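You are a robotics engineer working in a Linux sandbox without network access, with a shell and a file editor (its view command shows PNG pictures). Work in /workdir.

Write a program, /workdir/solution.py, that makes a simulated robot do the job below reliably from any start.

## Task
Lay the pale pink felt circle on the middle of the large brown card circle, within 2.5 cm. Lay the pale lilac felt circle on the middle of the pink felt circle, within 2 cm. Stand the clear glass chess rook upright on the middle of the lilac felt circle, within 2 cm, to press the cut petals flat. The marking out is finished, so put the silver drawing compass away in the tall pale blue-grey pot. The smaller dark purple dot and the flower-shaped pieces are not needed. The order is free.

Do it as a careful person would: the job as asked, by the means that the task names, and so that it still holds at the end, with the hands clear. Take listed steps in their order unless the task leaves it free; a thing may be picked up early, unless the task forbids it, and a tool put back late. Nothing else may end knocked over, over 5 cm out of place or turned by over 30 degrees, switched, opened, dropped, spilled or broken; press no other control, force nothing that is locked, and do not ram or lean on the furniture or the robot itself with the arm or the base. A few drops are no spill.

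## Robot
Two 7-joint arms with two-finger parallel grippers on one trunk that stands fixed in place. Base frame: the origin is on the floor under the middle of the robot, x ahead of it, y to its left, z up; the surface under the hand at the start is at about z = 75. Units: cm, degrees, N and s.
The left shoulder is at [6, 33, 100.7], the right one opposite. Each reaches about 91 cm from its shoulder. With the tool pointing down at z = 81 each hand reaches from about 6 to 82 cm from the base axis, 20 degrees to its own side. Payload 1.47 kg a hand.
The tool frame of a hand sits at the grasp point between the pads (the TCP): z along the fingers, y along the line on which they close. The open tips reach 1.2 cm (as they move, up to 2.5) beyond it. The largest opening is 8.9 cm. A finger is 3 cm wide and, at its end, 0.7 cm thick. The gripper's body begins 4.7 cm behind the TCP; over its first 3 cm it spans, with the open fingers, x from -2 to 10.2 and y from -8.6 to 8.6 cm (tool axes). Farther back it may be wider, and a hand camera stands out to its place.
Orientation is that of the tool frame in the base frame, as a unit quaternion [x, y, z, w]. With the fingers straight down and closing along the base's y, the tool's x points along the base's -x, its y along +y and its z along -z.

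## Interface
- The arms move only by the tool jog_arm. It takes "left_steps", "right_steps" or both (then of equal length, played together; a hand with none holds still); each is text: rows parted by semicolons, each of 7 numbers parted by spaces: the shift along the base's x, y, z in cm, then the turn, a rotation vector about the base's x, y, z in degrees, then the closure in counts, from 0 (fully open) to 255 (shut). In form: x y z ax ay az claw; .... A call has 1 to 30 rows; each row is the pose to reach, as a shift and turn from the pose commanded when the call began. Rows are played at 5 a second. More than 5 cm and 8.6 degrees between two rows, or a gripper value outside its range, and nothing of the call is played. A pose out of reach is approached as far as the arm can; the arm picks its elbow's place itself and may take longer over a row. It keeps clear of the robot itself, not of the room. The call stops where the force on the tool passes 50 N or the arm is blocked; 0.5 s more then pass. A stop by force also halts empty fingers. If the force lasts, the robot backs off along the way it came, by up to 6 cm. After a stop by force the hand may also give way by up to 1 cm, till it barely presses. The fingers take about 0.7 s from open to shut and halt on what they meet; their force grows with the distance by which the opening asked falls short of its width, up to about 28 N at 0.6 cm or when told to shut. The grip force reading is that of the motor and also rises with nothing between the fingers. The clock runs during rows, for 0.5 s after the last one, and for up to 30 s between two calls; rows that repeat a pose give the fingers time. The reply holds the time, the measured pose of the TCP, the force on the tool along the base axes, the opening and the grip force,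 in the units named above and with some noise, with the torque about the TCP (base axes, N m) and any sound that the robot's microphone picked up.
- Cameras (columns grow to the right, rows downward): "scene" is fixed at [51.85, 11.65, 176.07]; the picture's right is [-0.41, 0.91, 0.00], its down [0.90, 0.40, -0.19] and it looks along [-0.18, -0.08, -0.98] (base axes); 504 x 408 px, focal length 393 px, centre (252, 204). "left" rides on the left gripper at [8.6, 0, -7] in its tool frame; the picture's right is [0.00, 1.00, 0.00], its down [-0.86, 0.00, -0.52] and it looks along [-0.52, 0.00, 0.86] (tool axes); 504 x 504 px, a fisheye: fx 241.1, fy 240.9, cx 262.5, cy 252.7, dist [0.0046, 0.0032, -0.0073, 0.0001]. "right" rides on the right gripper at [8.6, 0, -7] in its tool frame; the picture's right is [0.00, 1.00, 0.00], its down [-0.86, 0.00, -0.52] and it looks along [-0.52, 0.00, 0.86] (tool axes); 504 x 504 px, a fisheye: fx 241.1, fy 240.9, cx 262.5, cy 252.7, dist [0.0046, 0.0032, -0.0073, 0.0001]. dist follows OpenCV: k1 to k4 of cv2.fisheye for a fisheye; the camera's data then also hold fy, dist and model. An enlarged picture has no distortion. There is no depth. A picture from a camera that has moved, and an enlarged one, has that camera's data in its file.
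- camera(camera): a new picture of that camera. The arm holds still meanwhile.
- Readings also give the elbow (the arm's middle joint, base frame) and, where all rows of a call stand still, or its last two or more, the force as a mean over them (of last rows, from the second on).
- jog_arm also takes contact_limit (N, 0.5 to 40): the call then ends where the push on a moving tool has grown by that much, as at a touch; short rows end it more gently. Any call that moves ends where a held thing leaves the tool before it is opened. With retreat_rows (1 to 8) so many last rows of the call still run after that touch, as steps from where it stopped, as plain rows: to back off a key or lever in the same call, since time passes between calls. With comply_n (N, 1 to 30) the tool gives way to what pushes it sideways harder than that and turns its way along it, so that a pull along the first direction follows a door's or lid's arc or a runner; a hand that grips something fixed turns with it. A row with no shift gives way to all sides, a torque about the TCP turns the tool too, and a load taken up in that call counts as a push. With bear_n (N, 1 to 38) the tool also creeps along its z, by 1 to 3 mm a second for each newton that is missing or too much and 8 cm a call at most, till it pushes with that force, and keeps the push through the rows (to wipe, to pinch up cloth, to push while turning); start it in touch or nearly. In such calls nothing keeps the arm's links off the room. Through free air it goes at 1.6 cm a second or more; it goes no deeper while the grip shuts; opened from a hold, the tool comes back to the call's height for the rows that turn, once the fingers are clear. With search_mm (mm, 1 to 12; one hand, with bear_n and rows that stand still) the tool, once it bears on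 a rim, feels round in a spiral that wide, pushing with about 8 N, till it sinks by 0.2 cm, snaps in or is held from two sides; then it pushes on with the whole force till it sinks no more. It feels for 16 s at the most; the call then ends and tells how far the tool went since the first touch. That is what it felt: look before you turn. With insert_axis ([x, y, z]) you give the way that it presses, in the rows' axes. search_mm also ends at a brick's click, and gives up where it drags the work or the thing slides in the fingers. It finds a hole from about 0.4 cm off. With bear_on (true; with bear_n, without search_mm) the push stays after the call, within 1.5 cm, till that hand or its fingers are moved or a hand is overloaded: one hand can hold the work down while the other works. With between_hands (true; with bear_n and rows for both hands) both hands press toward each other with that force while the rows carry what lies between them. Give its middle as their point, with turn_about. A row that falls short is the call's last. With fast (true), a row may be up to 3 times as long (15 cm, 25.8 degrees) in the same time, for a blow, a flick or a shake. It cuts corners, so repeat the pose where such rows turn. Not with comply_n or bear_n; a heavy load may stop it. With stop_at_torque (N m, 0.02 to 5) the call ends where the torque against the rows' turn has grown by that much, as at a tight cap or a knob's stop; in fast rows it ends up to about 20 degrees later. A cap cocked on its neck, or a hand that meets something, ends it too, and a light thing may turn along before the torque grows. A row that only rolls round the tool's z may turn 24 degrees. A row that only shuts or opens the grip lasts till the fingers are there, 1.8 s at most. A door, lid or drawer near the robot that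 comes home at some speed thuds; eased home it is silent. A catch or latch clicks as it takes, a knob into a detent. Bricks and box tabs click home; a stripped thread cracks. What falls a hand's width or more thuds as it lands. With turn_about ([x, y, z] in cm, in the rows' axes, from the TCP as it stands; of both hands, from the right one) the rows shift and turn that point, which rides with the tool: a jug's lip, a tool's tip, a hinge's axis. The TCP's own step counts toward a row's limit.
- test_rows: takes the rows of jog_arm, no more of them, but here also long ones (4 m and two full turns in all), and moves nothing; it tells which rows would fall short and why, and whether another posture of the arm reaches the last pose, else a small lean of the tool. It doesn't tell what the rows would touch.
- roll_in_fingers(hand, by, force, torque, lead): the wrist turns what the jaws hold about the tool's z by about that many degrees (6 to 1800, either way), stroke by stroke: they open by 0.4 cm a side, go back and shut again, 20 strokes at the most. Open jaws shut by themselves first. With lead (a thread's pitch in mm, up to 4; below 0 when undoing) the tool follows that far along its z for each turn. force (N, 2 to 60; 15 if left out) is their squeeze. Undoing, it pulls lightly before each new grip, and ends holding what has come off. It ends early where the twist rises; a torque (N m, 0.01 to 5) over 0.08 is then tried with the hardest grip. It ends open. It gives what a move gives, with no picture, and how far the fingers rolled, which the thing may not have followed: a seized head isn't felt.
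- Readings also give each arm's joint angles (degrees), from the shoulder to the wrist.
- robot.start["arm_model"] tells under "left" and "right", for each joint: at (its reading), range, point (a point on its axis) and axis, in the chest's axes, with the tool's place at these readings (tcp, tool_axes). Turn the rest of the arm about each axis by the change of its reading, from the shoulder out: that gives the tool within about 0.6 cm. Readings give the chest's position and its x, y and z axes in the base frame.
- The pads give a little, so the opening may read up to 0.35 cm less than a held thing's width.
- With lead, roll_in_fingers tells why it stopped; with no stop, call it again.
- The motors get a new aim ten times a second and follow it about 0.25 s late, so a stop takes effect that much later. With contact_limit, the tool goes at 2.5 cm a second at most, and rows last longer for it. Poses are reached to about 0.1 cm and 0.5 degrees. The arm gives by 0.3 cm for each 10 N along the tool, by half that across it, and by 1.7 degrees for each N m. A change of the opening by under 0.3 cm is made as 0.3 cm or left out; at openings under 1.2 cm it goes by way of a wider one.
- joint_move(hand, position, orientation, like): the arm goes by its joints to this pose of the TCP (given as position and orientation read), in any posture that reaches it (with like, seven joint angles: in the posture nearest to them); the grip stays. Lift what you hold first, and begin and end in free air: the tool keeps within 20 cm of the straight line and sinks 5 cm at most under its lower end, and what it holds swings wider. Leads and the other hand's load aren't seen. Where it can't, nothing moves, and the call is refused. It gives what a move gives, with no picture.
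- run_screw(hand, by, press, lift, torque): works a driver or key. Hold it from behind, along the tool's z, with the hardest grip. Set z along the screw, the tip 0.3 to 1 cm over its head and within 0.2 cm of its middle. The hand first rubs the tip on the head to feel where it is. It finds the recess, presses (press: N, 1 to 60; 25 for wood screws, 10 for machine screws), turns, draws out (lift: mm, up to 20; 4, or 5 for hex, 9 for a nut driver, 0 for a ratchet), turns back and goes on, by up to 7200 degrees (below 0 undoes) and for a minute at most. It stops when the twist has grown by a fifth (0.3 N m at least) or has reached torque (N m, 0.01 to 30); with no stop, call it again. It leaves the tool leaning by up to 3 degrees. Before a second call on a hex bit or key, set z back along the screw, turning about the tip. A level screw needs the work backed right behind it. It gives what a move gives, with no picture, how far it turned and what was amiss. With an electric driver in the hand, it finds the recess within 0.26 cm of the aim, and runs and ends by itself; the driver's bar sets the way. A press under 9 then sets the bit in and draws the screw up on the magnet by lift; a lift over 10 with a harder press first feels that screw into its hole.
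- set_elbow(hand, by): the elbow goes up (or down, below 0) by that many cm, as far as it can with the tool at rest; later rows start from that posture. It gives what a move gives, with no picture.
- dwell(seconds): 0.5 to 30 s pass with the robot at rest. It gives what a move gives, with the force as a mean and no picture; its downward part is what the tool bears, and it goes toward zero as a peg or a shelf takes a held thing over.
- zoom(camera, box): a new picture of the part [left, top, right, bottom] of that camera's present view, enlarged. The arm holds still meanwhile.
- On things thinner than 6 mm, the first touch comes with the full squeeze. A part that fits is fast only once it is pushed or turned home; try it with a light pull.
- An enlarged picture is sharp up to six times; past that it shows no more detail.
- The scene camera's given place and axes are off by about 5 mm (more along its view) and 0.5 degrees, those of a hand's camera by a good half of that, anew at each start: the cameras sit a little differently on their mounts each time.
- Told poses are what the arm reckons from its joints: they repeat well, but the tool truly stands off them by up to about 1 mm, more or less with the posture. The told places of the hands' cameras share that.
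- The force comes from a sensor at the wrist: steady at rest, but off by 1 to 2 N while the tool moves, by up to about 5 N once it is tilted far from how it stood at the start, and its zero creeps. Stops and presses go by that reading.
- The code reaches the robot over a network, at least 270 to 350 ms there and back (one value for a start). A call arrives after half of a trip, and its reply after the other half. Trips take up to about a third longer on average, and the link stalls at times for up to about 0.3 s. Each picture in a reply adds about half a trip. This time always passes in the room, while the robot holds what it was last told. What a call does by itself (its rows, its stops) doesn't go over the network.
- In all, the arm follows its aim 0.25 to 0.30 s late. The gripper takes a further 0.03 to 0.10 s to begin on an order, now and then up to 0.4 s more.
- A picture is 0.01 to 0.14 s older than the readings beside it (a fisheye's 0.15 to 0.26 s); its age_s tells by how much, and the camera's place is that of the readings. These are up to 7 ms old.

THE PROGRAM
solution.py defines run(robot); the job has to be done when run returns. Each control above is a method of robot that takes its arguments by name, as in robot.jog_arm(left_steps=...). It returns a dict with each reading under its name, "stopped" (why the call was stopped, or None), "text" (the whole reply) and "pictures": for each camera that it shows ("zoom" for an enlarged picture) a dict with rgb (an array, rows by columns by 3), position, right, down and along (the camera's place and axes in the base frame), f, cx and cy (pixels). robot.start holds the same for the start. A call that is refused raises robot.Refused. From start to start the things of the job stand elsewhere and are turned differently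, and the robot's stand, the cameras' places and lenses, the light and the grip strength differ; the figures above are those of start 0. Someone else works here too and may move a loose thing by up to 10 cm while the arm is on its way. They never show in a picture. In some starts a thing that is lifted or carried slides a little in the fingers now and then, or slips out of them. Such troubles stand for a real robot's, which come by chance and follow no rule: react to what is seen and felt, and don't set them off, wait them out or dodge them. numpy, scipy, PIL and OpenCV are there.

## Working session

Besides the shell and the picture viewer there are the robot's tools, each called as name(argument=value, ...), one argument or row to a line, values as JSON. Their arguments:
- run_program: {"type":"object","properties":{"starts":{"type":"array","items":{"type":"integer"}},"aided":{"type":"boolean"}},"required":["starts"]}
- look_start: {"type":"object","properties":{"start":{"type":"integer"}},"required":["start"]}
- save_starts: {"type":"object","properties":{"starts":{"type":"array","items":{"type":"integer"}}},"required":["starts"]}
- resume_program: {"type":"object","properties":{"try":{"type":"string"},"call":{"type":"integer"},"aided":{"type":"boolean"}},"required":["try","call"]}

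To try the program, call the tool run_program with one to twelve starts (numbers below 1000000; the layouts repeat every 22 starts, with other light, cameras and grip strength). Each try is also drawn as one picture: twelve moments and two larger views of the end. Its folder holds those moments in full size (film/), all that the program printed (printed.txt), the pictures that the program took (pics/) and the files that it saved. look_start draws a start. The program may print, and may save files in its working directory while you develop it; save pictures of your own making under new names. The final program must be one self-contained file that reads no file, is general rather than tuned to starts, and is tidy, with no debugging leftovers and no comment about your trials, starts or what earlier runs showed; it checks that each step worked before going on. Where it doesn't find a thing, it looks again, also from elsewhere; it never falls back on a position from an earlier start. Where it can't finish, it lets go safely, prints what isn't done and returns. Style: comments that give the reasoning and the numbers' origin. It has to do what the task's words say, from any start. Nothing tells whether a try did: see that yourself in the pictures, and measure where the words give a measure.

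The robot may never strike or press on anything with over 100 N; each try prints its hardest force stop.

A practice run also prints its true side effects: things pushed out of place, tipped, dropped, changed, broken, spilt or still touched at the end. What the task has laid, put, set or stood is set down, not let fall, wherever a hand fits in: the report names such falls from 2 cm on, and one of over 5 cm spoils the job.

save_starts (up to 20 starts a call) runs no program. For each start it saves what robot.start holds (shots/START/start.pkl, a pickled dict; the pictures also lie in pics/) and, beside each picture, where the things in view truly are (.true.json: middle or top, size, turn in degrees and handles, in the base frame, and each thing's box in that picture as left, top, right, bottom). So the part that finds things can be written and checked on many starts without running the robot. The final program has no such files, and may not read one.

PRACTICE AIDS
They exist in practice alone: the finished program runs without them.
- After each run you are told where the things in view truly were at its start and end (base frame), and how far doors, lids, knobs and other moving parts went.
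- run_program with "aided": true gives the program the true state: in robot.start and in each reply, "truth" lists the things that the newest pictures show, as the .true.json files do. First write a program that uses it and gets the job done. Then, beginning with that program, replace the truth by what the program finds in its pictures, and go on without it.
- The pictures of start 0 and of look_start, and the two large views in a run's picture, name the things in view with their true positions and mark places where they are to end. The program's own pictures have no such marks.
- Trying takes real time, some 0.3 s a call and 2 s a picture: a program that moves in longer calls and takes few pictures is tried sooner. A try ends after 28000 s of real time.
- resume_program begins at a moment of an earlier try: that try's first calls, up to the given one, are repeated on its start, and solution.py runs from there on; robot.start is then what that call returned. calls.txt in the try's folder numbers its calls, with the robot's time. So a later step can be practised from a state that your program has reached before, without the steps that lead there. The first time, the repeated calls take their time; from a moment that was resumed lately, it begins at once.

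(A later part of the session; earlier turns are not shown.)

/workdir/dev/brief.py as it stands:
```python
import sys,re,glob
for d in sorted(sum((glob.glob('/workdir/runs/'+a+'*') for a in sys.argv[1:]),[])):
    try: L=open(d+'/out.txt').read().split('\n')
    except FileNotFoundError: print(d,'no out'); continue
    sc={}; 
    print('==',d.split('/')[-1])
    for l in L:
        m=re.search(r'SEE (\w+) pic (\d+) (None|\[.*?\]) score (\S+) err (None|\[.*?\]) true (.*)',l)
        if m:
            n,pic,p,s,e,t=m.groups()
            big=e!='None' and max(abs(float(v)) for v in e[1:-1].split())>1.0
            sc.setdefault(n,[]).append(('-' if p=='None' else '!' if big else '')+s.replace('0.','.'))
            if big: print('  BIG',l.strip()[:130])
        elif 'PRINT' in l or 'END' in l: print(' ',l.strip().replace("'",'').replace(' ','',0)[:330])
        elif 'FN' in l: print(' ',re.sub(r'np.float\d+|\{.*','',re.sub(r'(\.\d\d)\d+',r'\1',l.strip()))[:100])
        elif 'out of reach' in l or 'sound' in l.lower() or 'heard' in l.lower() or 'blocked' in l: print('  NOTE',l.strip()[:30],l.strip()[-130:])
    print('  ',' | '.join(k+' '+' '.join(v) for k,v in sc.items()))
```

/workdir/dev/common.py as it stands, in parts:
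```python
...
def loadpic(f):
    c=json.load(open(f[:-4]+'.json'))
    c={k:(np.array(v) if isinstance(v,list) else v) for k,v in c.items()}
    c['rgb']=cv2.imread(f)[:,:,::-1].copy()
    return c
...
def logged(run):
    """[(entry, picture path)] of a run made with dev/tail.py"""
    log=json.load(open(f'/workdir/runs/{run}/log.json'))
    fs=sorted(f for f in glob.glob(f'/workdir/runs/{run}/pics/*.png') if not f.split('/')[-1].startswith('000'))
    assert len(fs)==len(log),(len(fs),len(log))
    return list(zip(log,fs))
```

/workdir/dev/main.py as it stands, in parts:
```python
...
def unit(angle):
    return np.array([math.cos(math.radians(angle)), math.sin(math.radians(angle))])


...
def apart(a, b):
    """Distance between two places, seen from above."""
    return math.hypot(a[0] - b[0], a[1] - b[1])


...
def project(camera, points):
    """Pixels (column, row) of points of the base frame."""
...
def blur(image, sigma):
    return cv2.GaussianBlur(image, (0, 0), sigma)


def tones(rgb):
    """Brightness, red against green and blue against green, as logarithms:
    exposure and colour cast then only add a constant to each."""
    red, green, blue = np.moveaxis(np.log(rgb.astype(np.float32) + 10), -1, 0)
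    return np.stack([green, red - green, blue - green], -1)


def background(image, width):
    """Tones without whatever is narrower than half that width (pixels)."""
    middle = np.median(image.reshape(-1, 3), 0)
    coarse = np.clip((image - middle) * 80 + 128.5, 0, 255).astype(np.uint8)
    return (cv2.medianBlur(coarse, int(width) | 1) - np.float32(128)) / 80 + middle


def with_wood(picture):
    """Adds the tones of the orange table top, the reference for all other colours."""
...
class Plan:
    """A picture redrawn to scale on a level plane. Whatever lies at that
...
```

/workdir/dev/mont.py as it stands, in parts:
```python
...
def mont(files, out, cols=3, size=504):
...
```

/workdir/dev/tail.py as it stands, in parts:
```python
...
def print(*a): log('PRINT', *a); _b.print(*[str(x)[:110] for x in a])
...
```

run_program(
  starts=[4,7,21,20],
  aided=true,
)

```text
start 4: the program ran to its end; ended at 299 s after 161 calls; force stops 0; side effects: none; picture: runs/013_start4/film.png
truly, at the start (base frame, cm): pink felt circle middle [35.0, -12.5, 75.1], its own corners [[32.9, -10.4, 75.1], [32.9, -14.6, 75.1], [37.1, -14.6, 75.1], [37.1, -10.4, 75.1]], 100% lying open; large card circle middle [54.0, -11.0, 75.0], its own corners [[48.3, -5.3, 75.0], [48.3, -16.7, 75.0], [59.7, -16.7, 75.0], [59.7, -5.3, 75.0]], 100% lying open; lilac felt circle middle [35.0, -19.5, 75.1], its own corners [[32.9, -17.4, 75.1], [32.9, -21.6, 75.1], [37.1, -21.6, 75.1], [37.1, -17.4, 75.1]], 100% lying open; glass chess rook middle [37.0, 11.5, 77.8], turned 106.0 degrees; drawing compass middle [26.9, -10.4, 75.4], turned 82.0 degrees; pencil pot middle [64.0, 21.0, 79.7], turned -90.0 degrees; small white felt dot middle [41.5, -13.5, 75.1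], its own corners [[40.1, -12.1, 75.1], [40.1, -14.9, 75.1], [42.9, -14.9, 75.1], [42.9, -12.1, 75.1]], 100% lying open; compass leg middle [30.5, -9.9, 75.4], turned to 48.1 degrees (shut 8.0, open 90.0); light felt leaf middle [41.5, -22.1, 75.1], its own corners [[40.2, -19.6, 75.1], [40.8, -23.4, 75.1], [42.8, -24.5, 75.1], [42.2, -20.6, 75.1]], 100% lying open; coral felt flower middle [33.8, -26.8, 75.1], its own corners [[32.1, -24.5, 75.1], [31.0, -27.7, 75.1], [36.6, -27.7, 75.1], [35.5, -24.5, 75.1]], 100% lying open; dark felt leaf middle [46.2, -26.6, 75.1], its own corners [[43.5, -25.2, 75.1], [44.6, -27.3, 75.1], [48.5, -27.8, 75.1], [47.4, -25.7, 75.1]], 100% lying open; small purple felt dot middle [27.0, -26.0, 75.1], its own corners [[25.6, -24.6, 75.1], [25.6, -27.4, 75.1], [28.4, -27.4, 75.1], [28.4, -24.6, 75.1]], 100% lying open; glue gun switch middle [35.0, -43.0, 87.6], slid to 0.0 (shut 0.0, open 1.2); glue gun trigger middle [35.0, -41.2, 82.1], slid to -0.0 (shut 0.0, open 1.2); pink felt flower middle [28.0, -32.0, 75.1], its own corners [[26.3, -29.7, 75.1], [25.2, -32.9, 75.1], [30.8, -32.9, 75.1], [29.7, -29.7, 75.1]], 100% lying open; cutting mat middle [44.6, 25.6, 75.1], turned -90.0 degrees
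truly, at the end (base frame, cm): pink felt circle middle [53.3, -11.8, 75.3], its own corners [[51.3, -9.7, 75.6], [51.2, -13.9, 75.2], [55.4, -13.9, 75.4], [55.5, -9.7, 75.3]], 100% lying open; large card circle middle [53.9, -11.2, 75.0], its own corners [[48.1, -5.5, 75.0], [48.2, -17.0, 75.0], [59.6, -16.9, 75.0], [59.6, -5.4, 75.0]], 100% lying open; lilac felt circle middle [52.8, -11.8, 75.5], its own corners [[50.8, -9.8, 76.0], [50.6, -13.8, 75.4], [54.8, -14.0, 75.5], [55.0, -9.8, 75.6]], 100% lying open; glass chess rook middle [52.9, -12.4, 77.9], turned 107.0 degrees; drawing compass middle [66.8, 21.8, 80.7], turned -101.0 degrees; pencil pot middle [64.0, 21.0, 79.7], turned -90.0 degrees; glue gun switch middle [35.0, -43.0, 87.6], slid to 0.0 (shut 0.0, open 1.2); glue stick middle [35.0, -49.6, 85.7], slid to 0.0 (shut 0.0, open 6.8); cordless glue gun middle [35.0, -40.9, 81.1], turned -90.0 degrees; pink felt sheet middle [37.2, 42.8, 75.4], its own corners [[25.8, 51.0, 75.1], [24.6, 37.8, 75.1], [44.0, 30.4, 75.5], [47.0, 57.1, 75.2]], 100% lying open; work light switch middle [35.6, -71.4, 98.4], turned to 14.0 degrees (shut -14.0, open 14.0); lilac felt sheet middle [36.4, 31.4, 75.4], its own corners [[26.8, 42.4, 75.3], [24.7, 20.8, 75.1], [45.6, 18.3, 75.4], [44.8, 44.8, 75.4]], 100% lying open; pink felt flower middle [28.0, -32.0, 75.1], its own corners [[26.3, -29.7, 75.1], [25.2, -32.9, 75.1], [30.8, -32.9, 75.1], [29.7, -29.7, 75.1]], 100% lying open; coral felt flower middle [33.8, -26.8, 75.1], its own corners [[32.1, -24.5, 75.1], [31.0, -27.7, 75.1], [36.6, -27.7, 75.1], [35.5, -24.5, 75.1]], 100% lying open; small purple felt dot middle [27.0, -26.0, 75.1], its own corners [[25.6, -24.6, 75.1], [25.6, -27.4, 75.1], [28.4, -27.4, 75.1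], [28.4, -24.6, 75.1]], 100% lying open; cutting mat middle [44.6, 25.6, 75.1], turned -90.0 degrees
truly, parts that move: compass leg turns from 8 (shut) to 90 (open) degrees: 48.1 at the start, 18.5 to 48.1 on the way, 18.5 at the end; glue gun switch slides from 0 (shut) to 12 (open) mm: 0 at the start, 0 to 0 on the way, 0 at the end; glue gun trigger slides from 0 (shut) to 12 (open) mm: -0 at the start, -0 to -0 on the way, -0 at the end; glue stick slides from 0 (shut) to 68 (open) mm: 0 at the start, 0 to 0 on the way, 0 at the end; work light switch turns from -14 (shut) to 14 (open) degrees: 14 at the start, 14 to 14 on the way, 14 at the end
Done: the stack is built, and the compass is in the pot.

start 7: the program ran to its end; ended at 560 s after 343 calls; force stops 0; side effects: compass is still touched; picture: runs/013_start7/film.png
truly, at the start (base frame, cm): pink felt circle middle [35.0, -22.5, 75.1], its own corners [[32.9, -20.4, 75.1], [32.9, -24.6, 75.1], [37.1, -24.6, 75.1], [37.1, -20.4, 75.1]], 100% lying open; large card circle middle [54.0, -21.0, 75.0], its own corners [[48.3, -15.3, 75.0], [48.3, -26.7, 75.0], [59.7, -26.7, 75.0], [59.7, -15.3, 75.0]], 100% lying open; lilac felt circle middle [35.0, -29.5, 75.1], its own corners [[32.9, -27.4, 75.1], [32.9, -31.6, 75.1], [37.1, -31.6, 75.1], [37.1, -27.4, 75.1]], 100% lying open; glass chess rook middle [32.2, -4.4, 77.8], turned 159.0 degrees; drawing compass middle [36.8, -11.6, 75.4], turned 177.0 degrees; pencil pot middle [64.4, 19.2, 79.7], turned 91.0 degrees; small white felt dot middle [41.5, -23.5, 75.1], its own corners [[40.1, -22.1, 75.1], [40.1, -24.9, 75.1], [42.9, -24.9, 75.1], [42.9, -22.1, 75.1]], 100% lying open; glue gun switch middle [35.0,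 -53.0, 87.6], slid to 0.0 (shut 0.0, open 1.2); light felt leaf middle [41.5, -32.1, 75.1], its own corners [[40.2, -29.6, 75.1], [40.8, -33.4, 75.1], [42.8, -34.5, 75.1], [42.2, -30.6, 75.1]], 100% lying open; coral felt flower middle [33.8, -36.8, 75.1], its own corners [[32.1, -34.5, 75.1], [31.0, -37.7, 75.1], [36.6, -37.7, 75.1], [35.5, -34.5, 75.1]], 100% lying open; dark felt leaf middle [46.2, -36.6, 75.1], its own corners [[43.5, -35.2, 75.1], [44.6, -37.3, 75.1], [48.5, -37.8, 75.1], [47.4, -35.7, 75.1]], 100% lying open; glue gun trigger middle [35.0, -51.2, 82.1], slid to -0.0 (shut 0.0, open 1.2); small purple felt dot middle [27.0, -36.0, 75.1], its own corners [[25.6, -34.6, 75.1], [25.6, -37.4, 75.1], [28.4, -37.4, 75.1], [28.4, -34.6, 75.1]], 100% lying open; compass leg middle [35.9, -8.1, 75.5], turned to 48.1 degrees (shut 8.0, open 90.0); cordless glue gun middle [35.0, -50.9, 81.1], turned -90.0 degrees; pink felt flower middle [28.0, -42.0, 75.1], its own corners [[26.3, -39.7, 75.1], [25.2, -42.9, 75.1], [30.7, -42.9, 75.1], [29.7, -39.7, 75.1]], 100% lying open
truly, at the end (base frame, cm): pink felt circle middle [53.7, -21.3, 75.3], its own corners [[51.4, -19.4, 75.4], [51.7, -23.5, 75.4], [56.0, -23.2, 75.5], [55.7, -19.1, 75.2]], 100% lying open; large card circle middle [53.9, -21.1, 75.0], its own corners [[48.3, -15.2, 75.0], [48.0, -26.7, 75.0], [59.5, -26.9, 75.0], [59.7, -15.5, 75.0]], 100% lying open; lilac felt circle middle [53.5, -21.1, 75.6], its own corners [[51.4, -19.2, 76.0], [51.5, -23.2, 75.5], [55.7, -23.0, 75.7], [55.6, -19.1, 75.8]], 100% lying open; glass chess rook middle [53.6, -21.2, 77.9], turned 151.0 degrees; drawing compass middle [30.9, 40.6, 103.0], turned -2.0 degrees; pencil pot middle [64.4, 19.2, 79.7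], turned 91.0 degrees; compass leg middle [30.9, 39.2, 102.4], turned to 11.7 degrees (shut 8.0, open 90.0); glue gun switch middle [35.0, -53.0, 87.6], slid to 0.0 (shut 0.0, open 1.2); cordless glue gun middle [35.0, -50.9, 81.1], turned -90.0 degrees; glue stick middle [35.0, -59.6, 85.7], slid to 0.0 (shut 0.0, open 6.8); coral felt flower middle [33.8, -36.8, 75.1], its own corners [[32.1, -34.5, 75.1], [31.0, -37.7, 75.1], [36.6, -37.7, 75.1], [35.5, -34.5, 75.1]], 100% lying open; pink felt flower middle [28.0, -42.0, 75.1], its own corners [[26.3, -39.7, 75.1], [25.2, -42.9, 75.1], [30.7, -42.9, 75.1], [29.7, -39.7, 75.1]], 100% lying open; small purple felt dot middle [27.0, -36.0, 75.1], its own corners [[25.6, -34.6, 75.1], [25.6, -37.4, 75.1], [28.4, -37.4, 75.1], [28.4, -34.6, 75.1]], 100% lying open; pink felt sheet middle [37.2, 32.8, 75.4], its own corners [[25.8, 41.0, 75.1], [24.6, 27.8, 75.1], [44.0, 20.4, 75.5], [47.0, 47.1, 75.2]], 100% lying open; light felt leaf middle [41.5, -32.1, 75.1], its own corners [[40.2, -29.6, 75.1], [40.8, -33.4, 75.1], [42.8, -34.5, 75.1], [42.2, -30.6, 75.1]], 100% lying open; dark felt leaf middle [46.2, -36.6, 75.1], its own corners [[43.5, -35.2, 75.1], [44.6, -37.3, 75.1], [48.5, -37.8, 75.1], [47.4, -35.7, 75.1]], 100% lying open
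truly, parts that move: glue gun switch slides from 0 (shut) to 12 (open) mm: 0 at the start, 0 to 0 on the way, 0 at the end; glue gun trigger slides from 0 (shut) to 12 (open) mm: -0 at the start, -0 to -0 on the way, -0 at the end; compass leg turns from 8 (shut) to 90 (open) degrees: 48.1 at the start, 11.7 to 48.1 on the way, 11.7 at the end; doll ear turns from -60 (shut) to 60 (open) degrees: 0.1 at the start, 0.1 to 0.1 on the way, 0.1 at the end; glue stick slides from 0 (shut) to 68 (open) mm: 0 at the start, 0 to 0 on the way, 0 at the end; doll leg turns from -12 (shut) to 85 (open) degrees: -0 at the start, -0 to -0 on the way, -0 at the end
Trouble: the pot has been moved
Trouble in backing off: the left hand cannot reach [ 34. -11. 100.]
Trouble: the left hand cannot reach [56. 21. 98.]
Trouble: the compass is nowhere to be seen
Trouble: the compass is nowhere to be seen
Trouble: the compass is nowhere to be seen
Trouble: the compass is nowhere to be seen
Not done: the compass is not in the pot.

start 21: the program ran to its end; ended at 329 s after 172 calls; force stops 0; side effects: none; picture: runs/013_start21/film.png
truly, at the start (base frame, cm): pink felt circle middle [35.0, -22.5, 75.1], its own corners [[32.9, -20.4, 75.1], [32.9, -24.6, 75.1], [37.1, -24.6, 75.1], [37.1, -20.4, 75.1]], 100% lying open; large card circle middle [54.0, -21.0, 75.0], its own corners [[48.3, -15.3, 75.0], [48.3, -26.7, 75.0], [59.7, -26.7, 75.0], [59.7, -15.3, 75.0]], 100% lying open; lilac felt circle middle [35.0, -29.5, 75.1], its own corners [[32.9, -27.4, 75.1], [32.9, -31.6, 75.1], [37.1, -31.6, 75.1], [37.1, -27.4, 75.1]], 100% lying open; glass chess rook middle [39.1, 5.7, 77.8], turned -55.0 degrees; drawing compass middle [26.1, -18.8,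 75.4], turned 101.0 degrees; pencil pot middle [64.0, 11.0, 79.7], turned -90.0 degrees; glue gun switch middle [35.0, -53.0, 87.6], slid to 0.0 (shut 0.0, open 1.2); light felt leaf middle [41.5, -32.1, 75.1], its own corners [[40.2, -29.6, 75.1], [40.8, -33.4, 75.1], [42.8, -34.5, 75.1], [42.2, -30.6, 75.1]], 100% lying open; dark felt leaf middle [46.2, -36.6, 75.1], its own corners [[43.5, -35.2, 75.1], [44.6, -37.3, 75.1], [48.5, -37.8, 75.1], [47.4, -35.7, 75.1]], 100% lying open; small white felt dot middle [41.5, -23.5, 75.1], its own corners [[40.1, -22.1, 75.1], [40.1, -24.9, 75.1], [42.9, -24.9, 75.1], [42.9, -22.1, 75.1]], 100% lying open; coral felt flower middle [33.8, -36.8, 75.1], its own corners [[32.1, -34.5, 75.1], [31.0, -37.7, 75.1], [36.6, -37.7, 75.1], [35.5, -34.5, 75.1]], 100% lying open; cordless glue gun middle [35.0, -50.9, 81.1], turned -90.0 degrees; small purple felt dot middle [27.0, -36.0, 75.1], its own corners [[25.6, -34.6, 75.1], [25.6, -37.4, 75.1], [28.4, -37.4, 75.1], [28.4, -34.6, 75.1]], 100% lying open; glue stick middle [35.0, -59.6, 85.7], slid to 0.0 (shut 0.0, open 6.8); pink felt flower middle [28.0, -42.0, 75.1], its own corners [[26.3, -39.7, 75.1], [25.2, -42.9, 75.1], [30.7, -42.9, 75.1], [29.7, -39.7, 75.1]], 100% lying open; compass leg middle [29.3, -17.1, 75.3], turned to 48.1 degrees (shut 8.0, open 90.0)
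truly, at the end (base frame, cm): pink felt circle middle [53.6, -21.7, 75.3], its own corners [[51.3, -19.9, 75.5], [51.7, -23.9, 75.5], [55.9, -23.5, 75.6], [55.6, -19.4, 75.3]], 100% lying open; large card circle middle [53.9, -21.1, 75.0], its own corners [[48.1, -15.4, 75.0], [48.1, -26.9, 75.0], [59.6, -26.8, 75.0], [59.6, -15.4, 75.0]], 100% lying open; lilac felt circle middle [53.5, -21.7, 75.5], its own corners [[51.3, -19.9, 75.7], [51.5, -23.9, 75.6], [55.7, -23.6, 75.8], [55.5, -19.6, 75.5]], 100% lying open; glass chess rook middle [53.5, -21.7, 77.9], turned -53.0 degrees; drawing compass middle [66.8, 10.7, 80.7], turned -123.0 degrees; pencil pot middle [64.0, 11.0, 79.7], turned -90.0 degrees; glue gun switch middle [35.0, -53.0, 87.6], slid to 0.0 (shut 0.0, open 1.2); glue stick middle [35.0, -59.6, 85.7], slid to 0.0 (shut 0.0, open 6.8); cordless glue gun middle [35.0, -50.9, 81.1], turned -90.0 degrees; coral felt flower middle [33.8, -36.8, 75.1], its own corners [[32.1, -34.5, 75.1], [31.0, -37.7, 75.1], [36.6, -37.7, 75.1], [35.5, -34.5, 75.1]], 100% lying open; pink felt flower middle [28.0, -42.0, 75.1], its own corners [[26.3, -39.7, 75.1], [25.2, -42.9, 75.1], [30.7, -42.9, 75.1], [29.7, -39.7, 75.1]], 100% lying open; small purple felt dot middle [27.0, -36.0, 75.1], its own corners [[25.6, -34.6, 75.1], [25.6, -37.4, 75.1], [28.4, -37.4, 75.1], [28.4, -34.6, 75.1]], 100% lying open; pink felt sheet middle [37.2, 32.8, 75.4], its own corners [[25.8, 41.0, 75.1], [24.6, 27.8, 75.1], [44.0, 20.4, 75.5], [47.0, 47.1, 75.2]], 100% lying open; doll ear middle [54.6, 63.9, 97.4], turned to 0.1 degrees (shut -60.0, open 60.0); light felt leaf middle [41.5, -32.1, 75.1], its own corners [[40.2, -29.6, 75.1], [40.8, -33.4, 75.1], [42.8, -34.5, 75.1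], [42.2, -30.6, 75.1]], 100% lying open; blue felt offcut middle [42.1, 51.1, 75.1], its own corners [[32.7, 46.6, 75.1], [30.5, 41.8, 75.1], [48.6, 43.7, 75.1], [49.7, 69.1, 75.1]], 100% lying open
truly, parts that move: glue gun switch slides from 0 (shut) to 12 (open) mm: 0 at the start, 0 to 0 on the way, 0 at the end; glue stick slides from 0 (shut) to 68 (open) mm: 0 at the start, 0 to 0 on the way, 0 at the end; compass leg turns from 8 (shut) to 90 (open) degrees: 48.1 at the start, 16.5 to 48.1 on the way, 16.5 at the end; doll ear turns from -60 (shut) to 60 (open) degrees: 0.1 at the start, 0.1 to 0.1 on the way, 0.1 at the end; glue gun trigger slides from 0 (shut) to 12 (open) mm: -0 at the start, -0 to -0 on the way, -0 at the end; doll leg turns from -12 (shut) to 85 (open) degrees: -0 at the start, -0 to -0 on the way, -0 at the end; near doll arm turns from -40 (shut) to 170 (open) degrees: 0 at the start, 0 to 0 on the way, 0 at the end
Done: the stack is built, and the compass is in the pot.

start 20: the program ran to its end; ended at 315 s after 162 calls; force stops 0; side effects: none; picture: runs/013_start20/film.png
truly, at the start (base frame, cm): pink felt circle middle [40.0, -17.5, 75.1], its own corners [[37.9, -15.4, 75.1], [37.9, -19.6, 75.1], [42.1, -19.6, 75.1], [42.1, -15.4, 75.1]], 100% lying open; large card circle middle [59.0, -16.0, 75.0], its own corners [[53.3, -10.3, 75.0], [53.3, -21.7, 75.0], [64.7, -21.7, 75.0], [64.7, -10.3, 75.0]], 100% lying open; lilac felt circle middle [40.0, -24.5, 75.1], its own corners [[37.9, -22.4, 75.1], [37.9, -26.6, 75.1], [42.1, -26.6, 75.1], [42.1, -22.4, 75.1]], 100% lying open; glass chess rook middle [37.0, 7.0, 77.8], turned -100.0 degrees; drawing compass middle [33.4, -22.7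, 75.4], turned 87.0 degrees; pencil pot middle [69.0, 16.0, 79.7], turned -90.0 degrees; compass leg middle [36.9, -21.8, 75.4], turned to 48.1 degrees (shut 8.0, open 90.0); small white felt dot middle [46.5, -18.5, 75.1], its own corners [[45.1, -17.1, 75.1], [45.1, -19.9, 75.1], [47.9, -19.9, 75.1], [47.9, -17.1, 75.1]], 100% lying open; light felt leaf middle [46.5, -27.1, 75.1], its own corners [[45.2, -24.6, 75.1], [45.8, -28.4, 75.1], [47.8, -29.5, 75.1], [47.2, -25.6, 75.1]], 100% lying open; coral felt flower middle [38.8, -31.8, 75.1], its own corners [[37.1, -29.5, 75.1], [36.0, -32.7, 75.1], [41.6, -32.7, 75.1], [40.5, -29.5, 75.1]], 100% lying open; glue gun switch middle [40.0, -48.0, 87.6], slid to 0.0 (shut 0.0, open 1.2); small purple felt dot middle [32.0, -31.0, 75.1], its own corners [[30.6, -29.6, 75.1], [30.6, -32.4, 75.1], [33.4, -32.4, 75.1], [33.4, -29.6, 75.1]], 100% lying open; dark felt leaf middle [51.2, -31.6, 75.1], its own corners [[48.5, -30.2, 75.1], [49.6, -32.3, 75.1], [53.5, -32.8, 75.1], [52.4, -30.7, 75.1]], 100% lying open; glue gun trigger middle [40.0, -46.2, 82.1], slid to -0.0 (shut 0.0, open 1.2); pink felt flower middle [33.0, -37.0, 75.1], its own corners [[31.3, -34.7, 75.1], [30.2, -37.9, 75.1], [35.8, -37.9, 75.1], [34.7, -34.7, 75.1]], 100% lying open; cordless glue gun middle [40.0, -45.9, 81.1], turned -90.0 degrees
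truly, at the end (base frame, cm): pink felt circle middle [58.4, -16.4, 75.3], its own corners [[56.1, -14.5, 75.6], [56.4, -18.7, 75.3], [60.6, -18.3, 75.6], [60.4, -14.2, 75.4]], 100% lying open; large card circle middle [58.7, -16.1, 75.0], its own corners [[52.9, -10.4, 75.0], [53.0, -21.9, 75.0], [64.5, -21.8, 75.0], [64.4, -10.3, 75.0]], 100% lying open; lilac felt circle middle [58.2, -16.4, 75.5], its own corners [[56.0, -14.6, 75.8], [56.2, -18.6, 75.5], [60.4, -18.3, 75.8], [60.2, -14.2, 75.6]], 100% lying open; glass chess rook middle [58.2, -16.4, 77.9], turned -102.0 degrees; drawing compass middle [71.3, 16.6, 80.7], turned -75.0 degrees; pencil pot middle [69.0, 16.0, 79.7], turned -90.0 degrees; glue gun switch middle [40.0, -48.0, 87.6], slid to 0.0 (shut 0.0, open 1.2); glue stick middle [40.0, -54.6, 85.7], slid to 0.0 (shut 0.0, open 6.8); cordless glue gun middle [40.0, -45.9, 81.1], turned -90.0 degrees; pink felt flower middle [33.0, -37.0, 75.1], its own corners [[31.3, -34.7, 75.1], [30.2, -37.9, 75.1], [35.8, -37.9, 75.1], [34.7, -34.7, 75.1]], 100% lying open; pink felt sheet middle [42.2, 37.8, 75.4], its own corners [[30.8, 46.0, 75.1], [29.6, 32.8, 75.1], [49.0, 25.4, 75.5], [52.0, 52.1, 75.2]], 100% lying open; small purple felt dot middle [32.0, -31.0, 75.1], its own corners [[30.6, -29.6, 75.1], [30.6, -32.4, 75.1], [33.4, -32.4, 75.1], [33.4, -29.6, 75.1]], 100% lying open; coral felt flower middle [38.8, -31.8, 75.1], its own corners [[37.1, -29.5, 75.1], [36.0, -32.7, 75.1], [41.6, -32.7, 75.1], [40.5, -29.5, 75.1]], 100% lying open; lilac felt sheet middle [41.4, 26.4, 75.4], its own corners [[31.8, 37.4, 75.3], [29.7, 15.8, 75.1], [50.6, 13.3, 75.4], [49.8, 39.8, 75.4]], 100% lying open; light felt leaf middle [46.5, -27.1, 75.1],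 its own corners [[45.2, -24.6, 75.1], [45.8, -28.4, 75.1], [47.8, -29.5, 75.1], [47.2, -25.6, 75.1]], 100% lying open; dark felt leaf middle [51.2, -31.6, 75.1], its own corners [[48.5, -30.2, 75.1], [49.6, -32.3, 75.1], [53.5, -32.8, 75.1], [52.4, -30.7, 75.1]], 100% lying open
truly, parts that move: compass leg turns from 8 (shut) to 90 (open) degrees: 48.1 at the start, 16.2 to 48.1 on the way, 16.2 at the end; glue gun switch slides from 0 (shut) to 12 (open) mm: 0 at the start, 0 to 0 on the way, 0 at the end; glue gun trigger slides from 0 (shut) to 12 (open) mm: -0 at the start, -0 to -0 on the way, -0 at the end; glue stick slides from 0 (shut) to 68 (open) mm: 0 at the start, 0 to 0 on the way, 0 at the end; doll leg turns from -12 (shut) to 85 (open) degrees: -0 at the start, -0 to -0 on the way, -0 at the end
Done: the stack is built, and the compass is in the pot.
```

```bash
cd /workdir; python3 dev/brief.py 013 | cut -c1-420; grep -n "PRINT" runs/013_start7/out.txt | head -3; awk '/pot has been moved/{p=NR} {a[NR]=$0} END{for(i=p-14;i<p+14;i++)print substr(a[i],1,200)}' runs/013_start7/out.txt
```

```text
== 013_start20
  0 FN pot_is_filled False 0.0 
  0 FN see_held_compass ((0.0), (0.5)) ((1.04), (0.15)) 
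  0 FN deepest_fit (69, (-0.60), (85.59)) ((1.04), (0.15)) 
  0 FN pot_is_filled True 0.12 
  315 PRINT Done: the stack is built, and the compass is in the pot.
  315 END {card: [[58.7, -16.1, 75.0], 75.0, 1.0], pink: [[58.4, -16.4, 75.3], 75.7, 1.0], lilac: [[58.2, -16.4, 75.5], 76.0, 1.0], pot: [[69.0, 16.0, 79.7], 3], compass: [[71.3, 16.6, 80.7], 75], rook: [[58.2, -16.4, 77.9], 0]}
   pink .91 .93 .91 .92 .93 .93 -.00 .92 .91 .89 .96 .92 -.14 -.24 | pot .87 .77 .79 | compass .74 .77 .77 | card .90 .76 .89 .90 .89 | lilac -.00 -.00 .84 .84 .84 .85 .85 .75 | rook -.17 .48 .51 .48 .85
== 013_start21
  0 FN pot_is_filled False 0.0 
  0 FN see_held_compass ((0.0), (-0.5)) ((0.79), (1.11e-16)) 
  0 FN deepest_fit (69, (-0.60), (85.59)) ((0.79), (1.11e-16)) 
  0 FN pot_is_filled True 0.08 
  328 PRINT Done: the stack is built, and the compass is in the pot.
  328 END {card: [[53.9, -21.1, 75.0], 75.0, 1.0], pink: [[53.6, -21.7, 75.3], 75.8, 1.0], lilac: [[53.5, -21.7, 75.5], 76.0, 1.0], pot: [[64.0, 11.0, 79.7], 3], compass: [[66.8, 10.7, 80.7], 83], rook: [[53.5, -21.7, 77.9], 1]}
   pink .92 .94 .92 .95 .97 .96 -.00 .91 .90 .89 .98 .96 -.12 -.17 | pot .84 .75 .78 | compass .68 .82 .81 | card .92 .77 .91 .91 .92 | lilac -.00 -.00 -.22 -.09 -.18 -.08 -.36 -.09 .86 .85 .87 .88 .90 .83 | rook -.26 .51 .54 .47 .85
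== 013_start4
  0 FN pot_is_filled False 0.0 
  0 FN see_held_compass ((-4.5), (0.0)) ((0.93), (0.60)) 
  0 FN deepest_fit (75, (-0.70), (85.69)) ((0.93), (0.60)) 
  0 FN pot_is_filled True 0.09 
  299 PRINT Done: the stack is built, and the compass is in the pot.
  299 END {card: [[53.9, -11.2, 75.0], 75.0, 1.0], pink: [[53.3, -11.8, 75.3], 75.7, 1.0], lilac: [[52.8, -11.8, 75.5], 76.2, 1.0], pot: [[64.0, 21.0, 79.7], 3], compass: [[66.8, 21.8, 80.7], 81], rook: [[52.9, -12.4, 77.9], 1]}
   pink .88 .89 .88 .93 .92 .93 -.00 .89 .87 .86 .74 .73 -.42 -.44 | pot .83 .72 .80 | compass .68 .77 .74 | card .88 .76 .86 .87 .87 | lilac -.00 -.00 .77 .80 .81 .57 .80 .56 | rook -.19 .41 .55 .51 .73
== 013_start7
  0 FN pot_is_filled False 0.0 
  0 PRINT Trouble: the pot has been moved
  NOTE 114    #55 l [ 37.9  -7.  100. t of reach, approached as far as the arm can: row 22 (row 22: the arm would meet the other arm; short by 2.2 cm and 3.0 degrees)']
  114 PRINT Trouble in backing off: the left hand cannot reach [ 34. -11. 100.]
  121 PRINT Trouble: the left hand cannot reach [56. 21. 98.]
  0 FN pot_is_filled False 0.0 
  0 PRINT Trouble: the compass is nowhere to be seen
  0 FN pot_is_filled False 0.0 
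  0 PRINT Trouble: the compass is nowhere to be seen
  0 FN pot_is_filled False 0.0 
  0 PRINT Trouble: the compass is nowhere to be seen
  0 FN pot_is_filled False 0.0 
  0 PRINT Trouble: the compass is nowhere to be seen
  0 FN pot_is_filled False 0.0 
  559 PRINT Not done: the compass is not in the pot.
  559 END {card: [[53.9, -21.1, 75.0], 75.0, 1.0], pink: [[53.7, -21.3, 75.3], 75.8, 1.0], lilac: [[53.5, -21.1, 75.6], 76.4, 1.0], pot: [[64.4, 19.2, 79.7], 3], compass: [[30.9, 40.6, 103.0], 51], rook: [[53.6, -21.2, 77.9], 1]}
   pink .93 .93 .93 .93 .96 .95 .95 -.00 .93 .93 .93 .98 .98 -.12 -.24 | pot .77 .75 .80 .80 .78 .79 .79 | compass .66 .72 .68 -.40 -.44 -.52 -.47 -.36 -.25 -.33 -.51 -.47 -.35 -.41 -.11 -.26 -.42 -.41 -.54 -.38 -.49 -.50 -.47 -.22 -.27 -.33 -.12 -.12 -.42 -.44 -.42 -.48 -.52 -.23 -.24 -.48 -.19 -.37 -.25 -.42 -.11 -.32 -.42 -.42 -.54 -.50 -.37 -.28 -.35 -.51 -.48 -.34 -.39 -.11 -.25 | card .87 .89 .70 .86 .86 .86 | 
44:    0 PRINT Trouble: the pot has been moved
48:  114 PRINT Trouble in backing off: the left hand cannot reach [ 34. -11. 100.]
51:  121 PRINT Trouble: the left hand cannot reach [56. 21. 98.]
    0 SEE compass pic 34 [ 33.55 -11.15 208.5 ] score 0.72 err [0.25 0.27] true [ 33.3 -11.4]
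   72    #35 l [ 34.  -10.9  84.1] o 4.76 F [0.2, 0.0, -0.1] J [-12.6, 46.8, -85.1] ez 126.51   
    0 SEE compass pic 37 [ 33.6 -11.1 208.5] score 0.68 err [0.3  0.32] true [ 33.3 -11.4]
   77    #38 l [ 34.  -10.9  78.7] o 4.76 F [0.2, 0.1, 0.1] J [-16.6, 40.6, -82.4] ez 124.69 {'contact_limit': 4}  
   80    #39 l [ 34.  -10.9  77.3] o 4.76 F [0.2, 0.5, 0.6] J [-17.8, 38.8, -81.7] ez 124.1 {'contact_limit': 2} stopped in row 12 (left hand): the force on the tool changed by as much as was asked; t
   81    #40 l [ 34.  -10.9  77.5] o 4.76 F [0.3, 0.1, -0.1] J [-18.0, 38.3, -81.5] ez 124.31   
   85    #41 l [ 34.  -10.9  77.5] o 1.25 F [0.3, 0.3, -0.2] J [-17.6, 38.0, -81.9] ez 124.3   
   87    #42 l [ 34.  -10.9  80.5] o 1.25 F [0.3, 0.2, -0.5] J [-15.5, 42.7, -83.2] ez 125.3   
   89    #43 l [ 34.  -10.9  89. ] o 1.25 F [0.4, 0.2, -0.4] J [-9.6, 54.3, -87.1] ez 127.59   
   93    #44 l [54.9 21.6 92.9] o 1.25 F [0.3, 0.1, -0.4] J [-0.3, 58.6, 0.4] ez 128.9   
    0 SEE pot pic 45 [64.66 19.28] score 0.75 err [0.26 0.08] true [64.4 19.2]
   96    #46 l [47.1 23.3 93.1] o 1.25 F [0.4, 0.1, -0.4] J [0.6, 56.2, -0.2] ez 130.4   
  100    #47 r [ 51.   -6.2 104.1] o 8.89 F [1.1, 1.3, -0.7] J [51.0, 40.3, 108.0] ez 130.3   
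  104    #50 l [64.7 19.3 96.2] o 1.25 F [0.4, 0.3, 0.0] J [6.7, -40.0, -8.3] ez 127.4   
    0 PRINT Trouble: the pot has been moved
  106    #53 l [64.8 19.3 98. ] o 1.25 F [0.6, 0.0, 0.0] J [6.2, -36.6, -7.1] ez 128.0   
  108    #54 l [ 64.7  19.2 100.1] o 1.25 F [0.3, 0.2, -0.1] J [6.7, -33.5, -7.2] ez 128.7   
  114    #55 l [ 37.9  -7.  100.9] o 1.2 F [32.3, 35.9, 6.5] J [44.2, 78.0, 17.0] ez 123.71   ['left hand out of reach, approached as far as the arm can: row 22 (row 22: the arm would meet the other a
  114 PRINT Trouble in backing off: the left hand cannot reach [ 34. -11. 100.]
  118    #56 r [ 32. -40. 108.] o 8.89 F [0.2, 0.1, 0.2] J [-1.3, 87.6, 1.3] ez 126.31   
  121    #57 l [53.5 18.6 97.1] o 1.2 F [0.2, 0.0, -0.5] J [27.5, 69.7, -25.4] ez 125.88   
  121 PRINT Trouble: the left hand cannot reach [56. 21. 98.]
  122    #58 l [56.3 21.3 98. ] o 1.2 F [0.0, -0.2, -0.2] J [32.2, 74.6, -22.8] ez 125.39   
    0 SEE pot pic 59 [64.68 19.33] score 0.80 err [0.28 0.13] true [64.4 19.2]
    0 FN pot_is_filled False 0.0 {'centre': [54.2, 22.7, 95.7], 'tilt': 3, 'foot_top_z': [95.0, 96.5]}
  125    #62 l [56.4 21.2 98. ] o 1.2 F [0.3, 0.1, -0.5] J [32.3, 75.6, -22.8] ez 125.22   
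    0 SEE compass pic 64 None score 0.40 err None true [57.5 21.1]
  128    #65 l [53.5 26.2 98. ] o 1.2 F [0.3, 0.0, -0.5] J [30.1, 72.4, -22.4] ez 126.49   
```

```bash
cd /workdir/dev; python3 - <<'EOF'
from common import *; from mont import mont
import main as M
L=logged('013_start7'); d={e['n']:f for e,f in L}
a,b=loadpic(d[49]),loadpic(d[52])
diff=M.blur(M.tones(b['rgb'])-M.tones(a['rgb']),1); thin=np.linalg.norm(diff-M.background(diff,61),axis=-1)
im=cv2.cvtColor((np.clip(thin/0.2,0,1)*255).astype(np.uint8),cv2.COLOR_GRAY2BGR)
for u,v in M.project(b,[[*(np.array([64.66,19.28])+3.4*M.unit(t)),84.3] for t in range(0,360,5)]): cv2.circle(im,(int(u),int(v)),1,(0,0,255),-1)
print(a['position'],b['position'],a['f'],b['f'],a['cx'],b['cx'],a['cy'],b['cy'])
L4=logged('013_start4'); f4=[f for e,f in L4 if e['tag'] in('see_lilac','see_pink')]
L21=logged('013_start21'); f21=[(e,f) for e,f in L21 if e['tag']=='see_lilac']
print([(e['n'],np.round(e['near'],1)) for e,f in f21])
mont([d[49],d[52],im,f4[-1],[f for e,f in L4 if e['tag']=='see_rook'][-1],[f for e,f in L21 if 'scene' in f][0]],'/workdir/view/m.png',3,480)
EOF
```

```text
[ 45.63 -16.04 103.92] [ 45.66 -16.09 103.94] 1175.1 1178.1 285.5 285.6 260.7 263.3
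[(66, array([ 53.7, -20.9])), (97, array([ 53.6, -20.9])), (99, array([47., -5.])), (101, array([47., 10.])), (103, array([32., -5.])), (105, array([62., -5.])), (107, array([32., 10.])), (109, array([62., 10.])), (111, array([ 47., -20.])), (114, array([ 34.8, -29.2])), (116, array([ 34.9, -29.3])), (140, array([ 53.6, -21. ])), (158, array([ 53.3, -21.6])), (169, array([ 53.6, -21. ]))]
```

View /workdir/view/m.png

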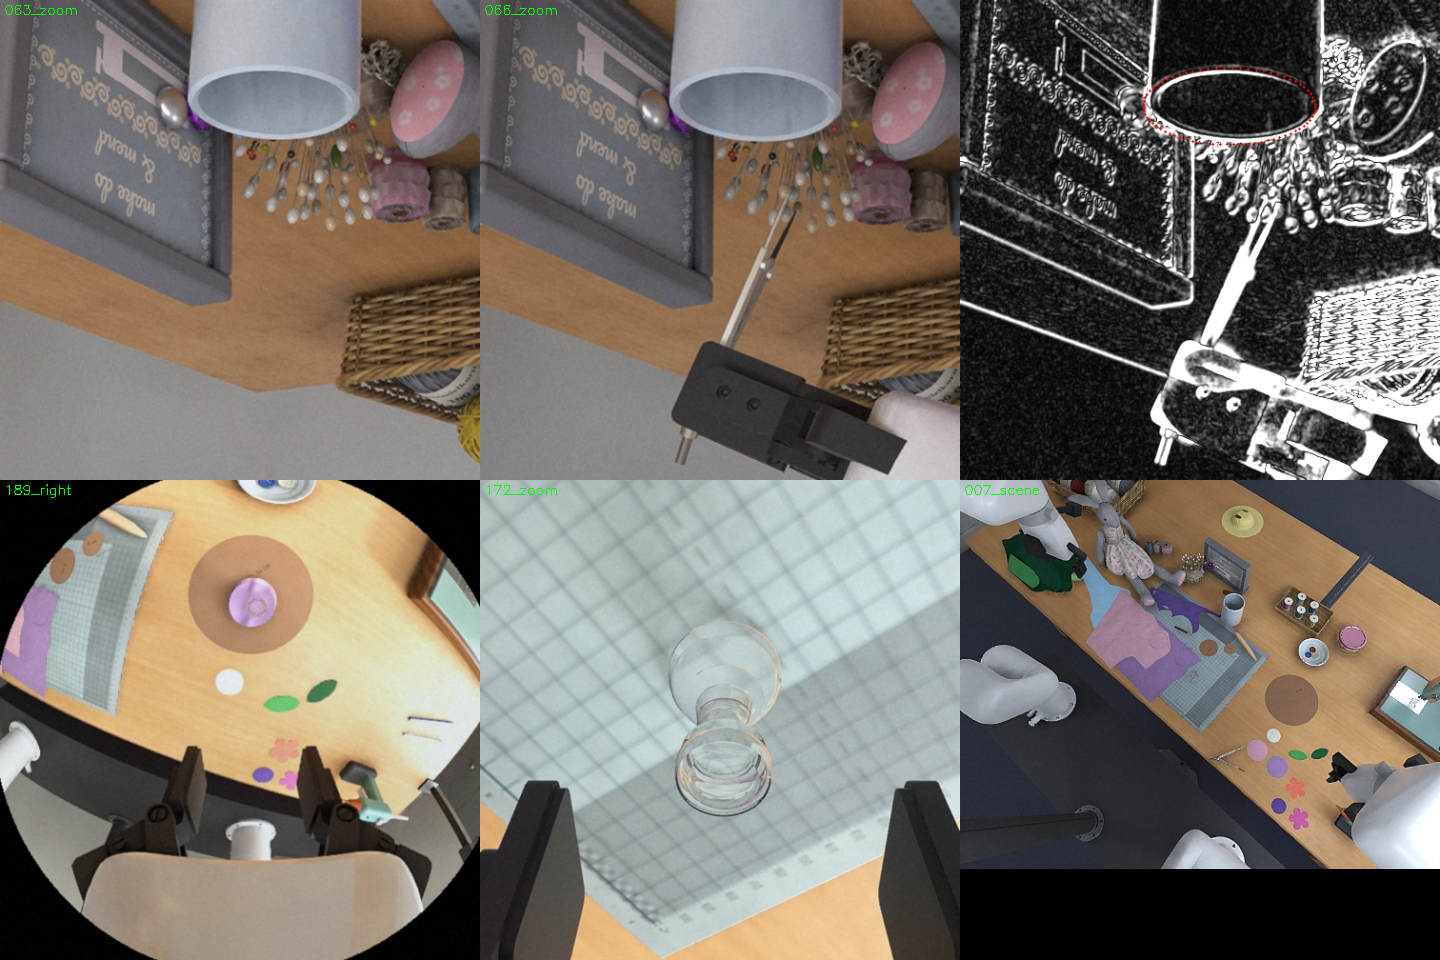

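```bash
cd /workdir/dev; grep "SEE" ../runs/013_start4/out.txt | grep -v "compass\|pot" | cut -c7-120 | tail -22; cat > t8.py <<'EOF'
from common import *; import main as M, glob, sys
rows=[]
def tone(p,c,z):
    pl=M.Plan(p,c,3,z,6); m=(np.linalg.norm(pl.xy-c,axis=-1)<2.2)
    if not pl.seen[m].all(): return None
    t=M.blur(pl.tones,1)[m]; raw=p['rgb'][tuple(np.rint(M.project(p,np.dstack([pl.xy,np.full(pl.xy.shape[:2],z)]))[m][:,::-1]).astype(int).T)]
    return np.median(t,0),np.median(raw,0),np.percentile(t[:,2]-0.4*t[:,1],[10,90])
for run in sorted(glob.glob('/workdir/runs/01[2-9]*')+glob.glob('/workdir/runs/0[2-9]*')):
    run=run.split('/')[-1]; out={}
    for e,f in logged(run):
        if 'zoom' in f or 'scene' not in f and e['tag'] not in('see_pink','see_lilac'): continue
        p=M.with_wood(loadpic(f)); cam=f.split('_')[-1][:-4]
        T=e['truth']
        for n in('pink','lilac'):
            t=T.get(n+' felt circle')
            if not t or t['centre'][2]>76: continue
            o=T.get('lilac felt circle')
            if n=='pink' and o and M.apart(o['centre'],t['centre'])<6: continue
            r=tone(p,np.array(t['centre'][:2]),75.3)
            if r and r[0][0]>-0.8: out.setdefault((cam,n),[]).append(r)
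    for k,v in sorted(out.items()):
        a=np.array([x[0] for x in v]); key=a[:,2]-0.4*a[:,1]
        print(run,*k,len(v),'key %.2f..%.2f'%(key.min(),key.max()),'med',np.median(a,0).round(2),'raw',np.max([x[1] for x in v],0))
EOF
python3 t8.py
```

```text
SEE pink pic 72 [ 34.99 -12.46] score 0.87 err [-0.01  0.04] true [ 35.  -12.5]
SEE pink pic 74 [ 35.06 -12.51] score 0.86 err [ 0.06 -0.01] true [ 35.  -12.5]
SEE card pic 81 [ 53.6  -11.37] score 0.76 err [-0.4  -0.37] true [ 54. -11.]
SEE card pic 96 [ 53.49 -11.37] score 0.86 err [-0.41 -0.27] true [ 53.9 -11.1]
SEE pink pic 97 [ 53.05 -11.82] score 0.74 err [-0.35 -0.22] true [ 53.4 -11.6]
SEE lilac pic 98 None score 0.00 err None true [ 35.  -19.5]
SEE lilac pic 100 [ 34.61 -19.85] score 0.77 err [-0.39 -0.35] true [ 35.  -19.5]
SEE lilac pic 103 [ 34.96 -19.6 ] score 0.80 err [-0.04 -0.1 ] true [ 35.  -19.5]
SEE lilac pic 105 [ 35.02 -19.56] score 0.81 err [ 0.02 -0.06] true [ 35.  -19.5]
SEE pink pic 112 [ 52.97 -11.93] score 0.73 err [-0.43 -0.33] true [ 53.4 -11.6]
SEE card pic 127 [ 53.57 -11.48] score 0.87 err [-0.33 -0.28] true [ 53.9 -11.2]
SEE pink pic 128 None score 0.42 err None true [ 53.3 -11.8]
SEE lilac pic 129 [ 52.52 -12.27] score 0.57 err [-0.28 -0.47] true [ 52.8 -11.8]
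SEE rook pic 132 None score 0.19 err None true [37.  11.5]
SEE rook pic 135 [36.92 11.16] score 0.41 err [-0.08 -0.34] true [37.  11.5]
SEE rook pic 139 [37.   11.25] score 0.55 err [-0.   -0.25] true [37.  11.5]
SEE rook pic 142 [37.01 11.31] score 0.51 err [ 0.01 -0.19] true [37.  11.5]
SEE lilac pic 147 [ 52.65 -12.32] score 0.80 err [-0.15 -0.52] true [ 52.8 -11.8]
SEE card pic 156 [ 53.57 -11.46] score 0.87 err [-0.33 -0.26] true [ 53.9 -11.2]
SEE pink pic 157 None score 0.44 err None true [ 53.3 -11.8]
SEE lilac pic 158 [ 52.48 -12.17] score 0.56 err [-0.32 -0.37] true [ 52.8 -11.8]
SEE rook pic 160 [ 52.56 -12.66] score 0.73 err [-0.34 -0.26] true [ 52.9 -12.4]
012_start14 left lilac 3 key 0.66..0.67 med [-0.09 -0.06  0.64] raw [184. 153. 216.]
012_start14 left pink 3 key 0.46..0.47 med [0.08 0.01 0.47] raw [238. 184. 216.]
012_start14 right lilac 19 key 0.62..0.68 med [-0.11 -0.06  0.64] raw [183. 148. 202.]
012_start14 right pink 12 key 0.45..0.47 med [0.06 0.01 0.46] raw [226. 170. 194.]
012_start14 scene lilac 1 key 0.65..0.65 med [-0.06 -0.06  0.63] raw [170. 137. 190.]
012_start14 scene pink 1 key 0.45..0.45 med [0.1  0.01 0.46] raw [217. 163. 188.]
012_start2 left lilac 3 key 0.65..0.68 med [-0.12 -0.05  0.63] raw [183. 144. 194.]
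012_start2 left pink 3 key 0.45..0.47 med [0.08 0.01 0.46] raw [238. 176. 197.]
012_start2 right lilac 18 key 0.61..0.67 med [-0.11 -0.05  0.63] raw [204. 170. 237.]
012_start2 right pink 11 key 0.44..0.48 med [ 0.08 -0.02  0.45] raw [255. 209. 241.]
012_start2 scene lilac 1 key 0.66..0.66 med [-0.15 -0.05  0.64] raw [152. 120. 167.]
012_start2 scene pink 1 key 0.46..0.46 med [0.07 0.01 0.46] raw [206. 153. 177.]
013_start20 left lilac 3 key 0.67..0.68 med [-0.05 -0.07  0.66] raw [178. 140. 183.]
013_start20 left pink 3 key 0.46..0.47 med [0.11 0.01 0.48] raw [225. 163. 177.]
013_start20 right lilac 18 key 0.63..0.68 med [-0.11 -0.05  0.65] raw [231. 189. 249.]
013_start20 right pink 11 key 0.44..0.53 med [ 0.07 -0.05  0.47] raw [255. 222. 244.]
013_start20 scene lilac 1 key 0.70..0.70 med [-0.05 -0.07  0.67] raw [140. 112. 149.]
013_start20 scene pink 1 key 0.50..0.50 med [0.13 0.   0.5 ] raw [182. 136. 150.]
013_start21 left lilac 3 key 0.68..0.68 med [-0.06 -0.05  0.66] raw [162. 132. 189.]
013_start21 left pink 3 key 0.47..0.48 med [0.08 0.01 0.48] raw [202. 155. 181.]
013_start21 right lilac 22 key 0.65..0.70 med [-0.1  -0.05  0.66] raw [156. 124. 171.]
013_start21 right pink 18 key 0.44..0.48 med [0.05 0.02 0.47] raw [198. 147. 167.]
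013_start21 scene lilac 1 key 0.70..0.70 med [-0.02 -0.06  0.67] raw [147. 122. 177.]
013_start21 scene pink 1 key 0.48..0.48 med [0.1  0.01 0.49] raw [179. 140. 166.]
013_start4 left lilac 3 key 0.63..0.68 med [-0.05 -0.04  0.62] raw [225. 175. 225.]
013_start4 left pink 3 key 0.46..0.48 med [ 0.1  -0.06  0.45] raw [255. 206. 221.]
013_start4 right lilac 18 key 0.57..0.68 med [-0.05 -0.03  0.6 ] raw [235. 197. 254.]
013_start4 right pink 11 key 0.44..0.48 med [ 0.11 -0.08  0.42] raw [255. 226. 245.]
013_start4 scene lilac 1 key 0.66..0.66 med [-0.11 -0.05  0.64] raw [205. 162. 210.]
013_start4 scene pink 1 key 0.48..0.48 med [ 0.07 -0.03  0.47] raw [255. 198. 213.]
013_start7 left lilac 3 key 0.66..0.68 med [-0.05 -0.06  0.65] raw [142. 113. 154.]
013_start7 left pink 3 key 0.46..0.47 med [0.06 0.02 0.47] raw [173. 127. 143.]
013_start7 right lilac 23 key 0.63..0.68 med [-0.08 -0.06  0.64] raw [195. 159. 219.]
013_start7 right pink 18 key 0.44..0.48 med [0.06 0.02 0.47] raw [245. 185. 213.]
013_start7 scene lilac 1 key 0.68..0.68 med [-0.   -0.07  0.66] raw [180. 144. 193.]
013_start7 scene pink 1 key 0.48..0.48 med [0.1  0.01 0.48] raw [218. 162. 180.]
```

save_starts(
  starts=[1001,1002,1003,1004,1005,1006,1007,1008,1009,1010,1011,1012,1013,1014,1015,1016,1017,1018,1019,1020],
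)

```text
shots/1001: start.pkl, pics/000_scene.true.json, pics/000_right.true.json, pics/000_left.true.json
shots/1002: start.pkl, pics/000_scene.true.json, pics/000_right.true.json, pics/000_left.true.json
shots/1003: start.pkl, pics/000_scene.true.json, pics/000_right.true.json, pics/000_left.true.json
shots/1004: start.pkl, pics/000_scene.true.json, pics/000_right.true.json, pics/000_left.true.json
shots/1005: start.pkl, pics/000_scene.true.json, pics/000_right.true.json, pics/000_left.true.json
shots/1006: start.pkl, pics/000_scene.true.json, pics/000_right.true.json, pics/000_left.true.json
shots/1007: start.pkl, pics/000_scene.true.json, pics/000_right.true.json, pics/000_left.true.json
shots/1008: start.pkl, pics/000_scene.true.json, pics/000_right.true.json, pics/000_left.true.json
shots/1009: start.pkl, pics/000_scene.true.json, pics/000_right.true.json, pics/000_left.true.json
shots/1010: start.pkl, pics/000_scene.true.json, pics/000_right.true.json, pics/000_left.true.json
shots/1011: start.pkl, pics/000_scene.true.json, pics/000_right.true.json, pics/000_left.true.json
shots/1012: start.pkl, pics/000_scene.true.json, pics/000_right.true.json, pics/000_left.true.json
shots/1013: start.pkl, pics/000_scene.true.json, pics/000_right.true.json, pics/000_left.true.json
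shots/1014: start.pkl, pics/000_scene.true.json, pics/000_right.true.json, pics/000_left.true.json
shots/1015: start.pkl, pics/000_scene.true.json, pics/000_right.true.json, pics/000_left.true.json
shots/1016: start.pkl, pics/000_scene.true.json, pics/000_right.true.json, pics/000_left.true.json
shots/1017: start.pkl, pics/000_scene.true.json, pics/000_right.true.json, pics/000_left.true.json
shots/1018: start.pkl, pics/000_scene.true.json, pics/000_right.true.json, pics/000_left.true.json
shots/1019: start.pkl, pics/000_scene.true.json, pics/000_right.true.json, pics/000_left.true.json
shots/1020: start.pkl, pics/000_scene.true.json, pics/000_right.true.json, pics/000_left.true.json
```

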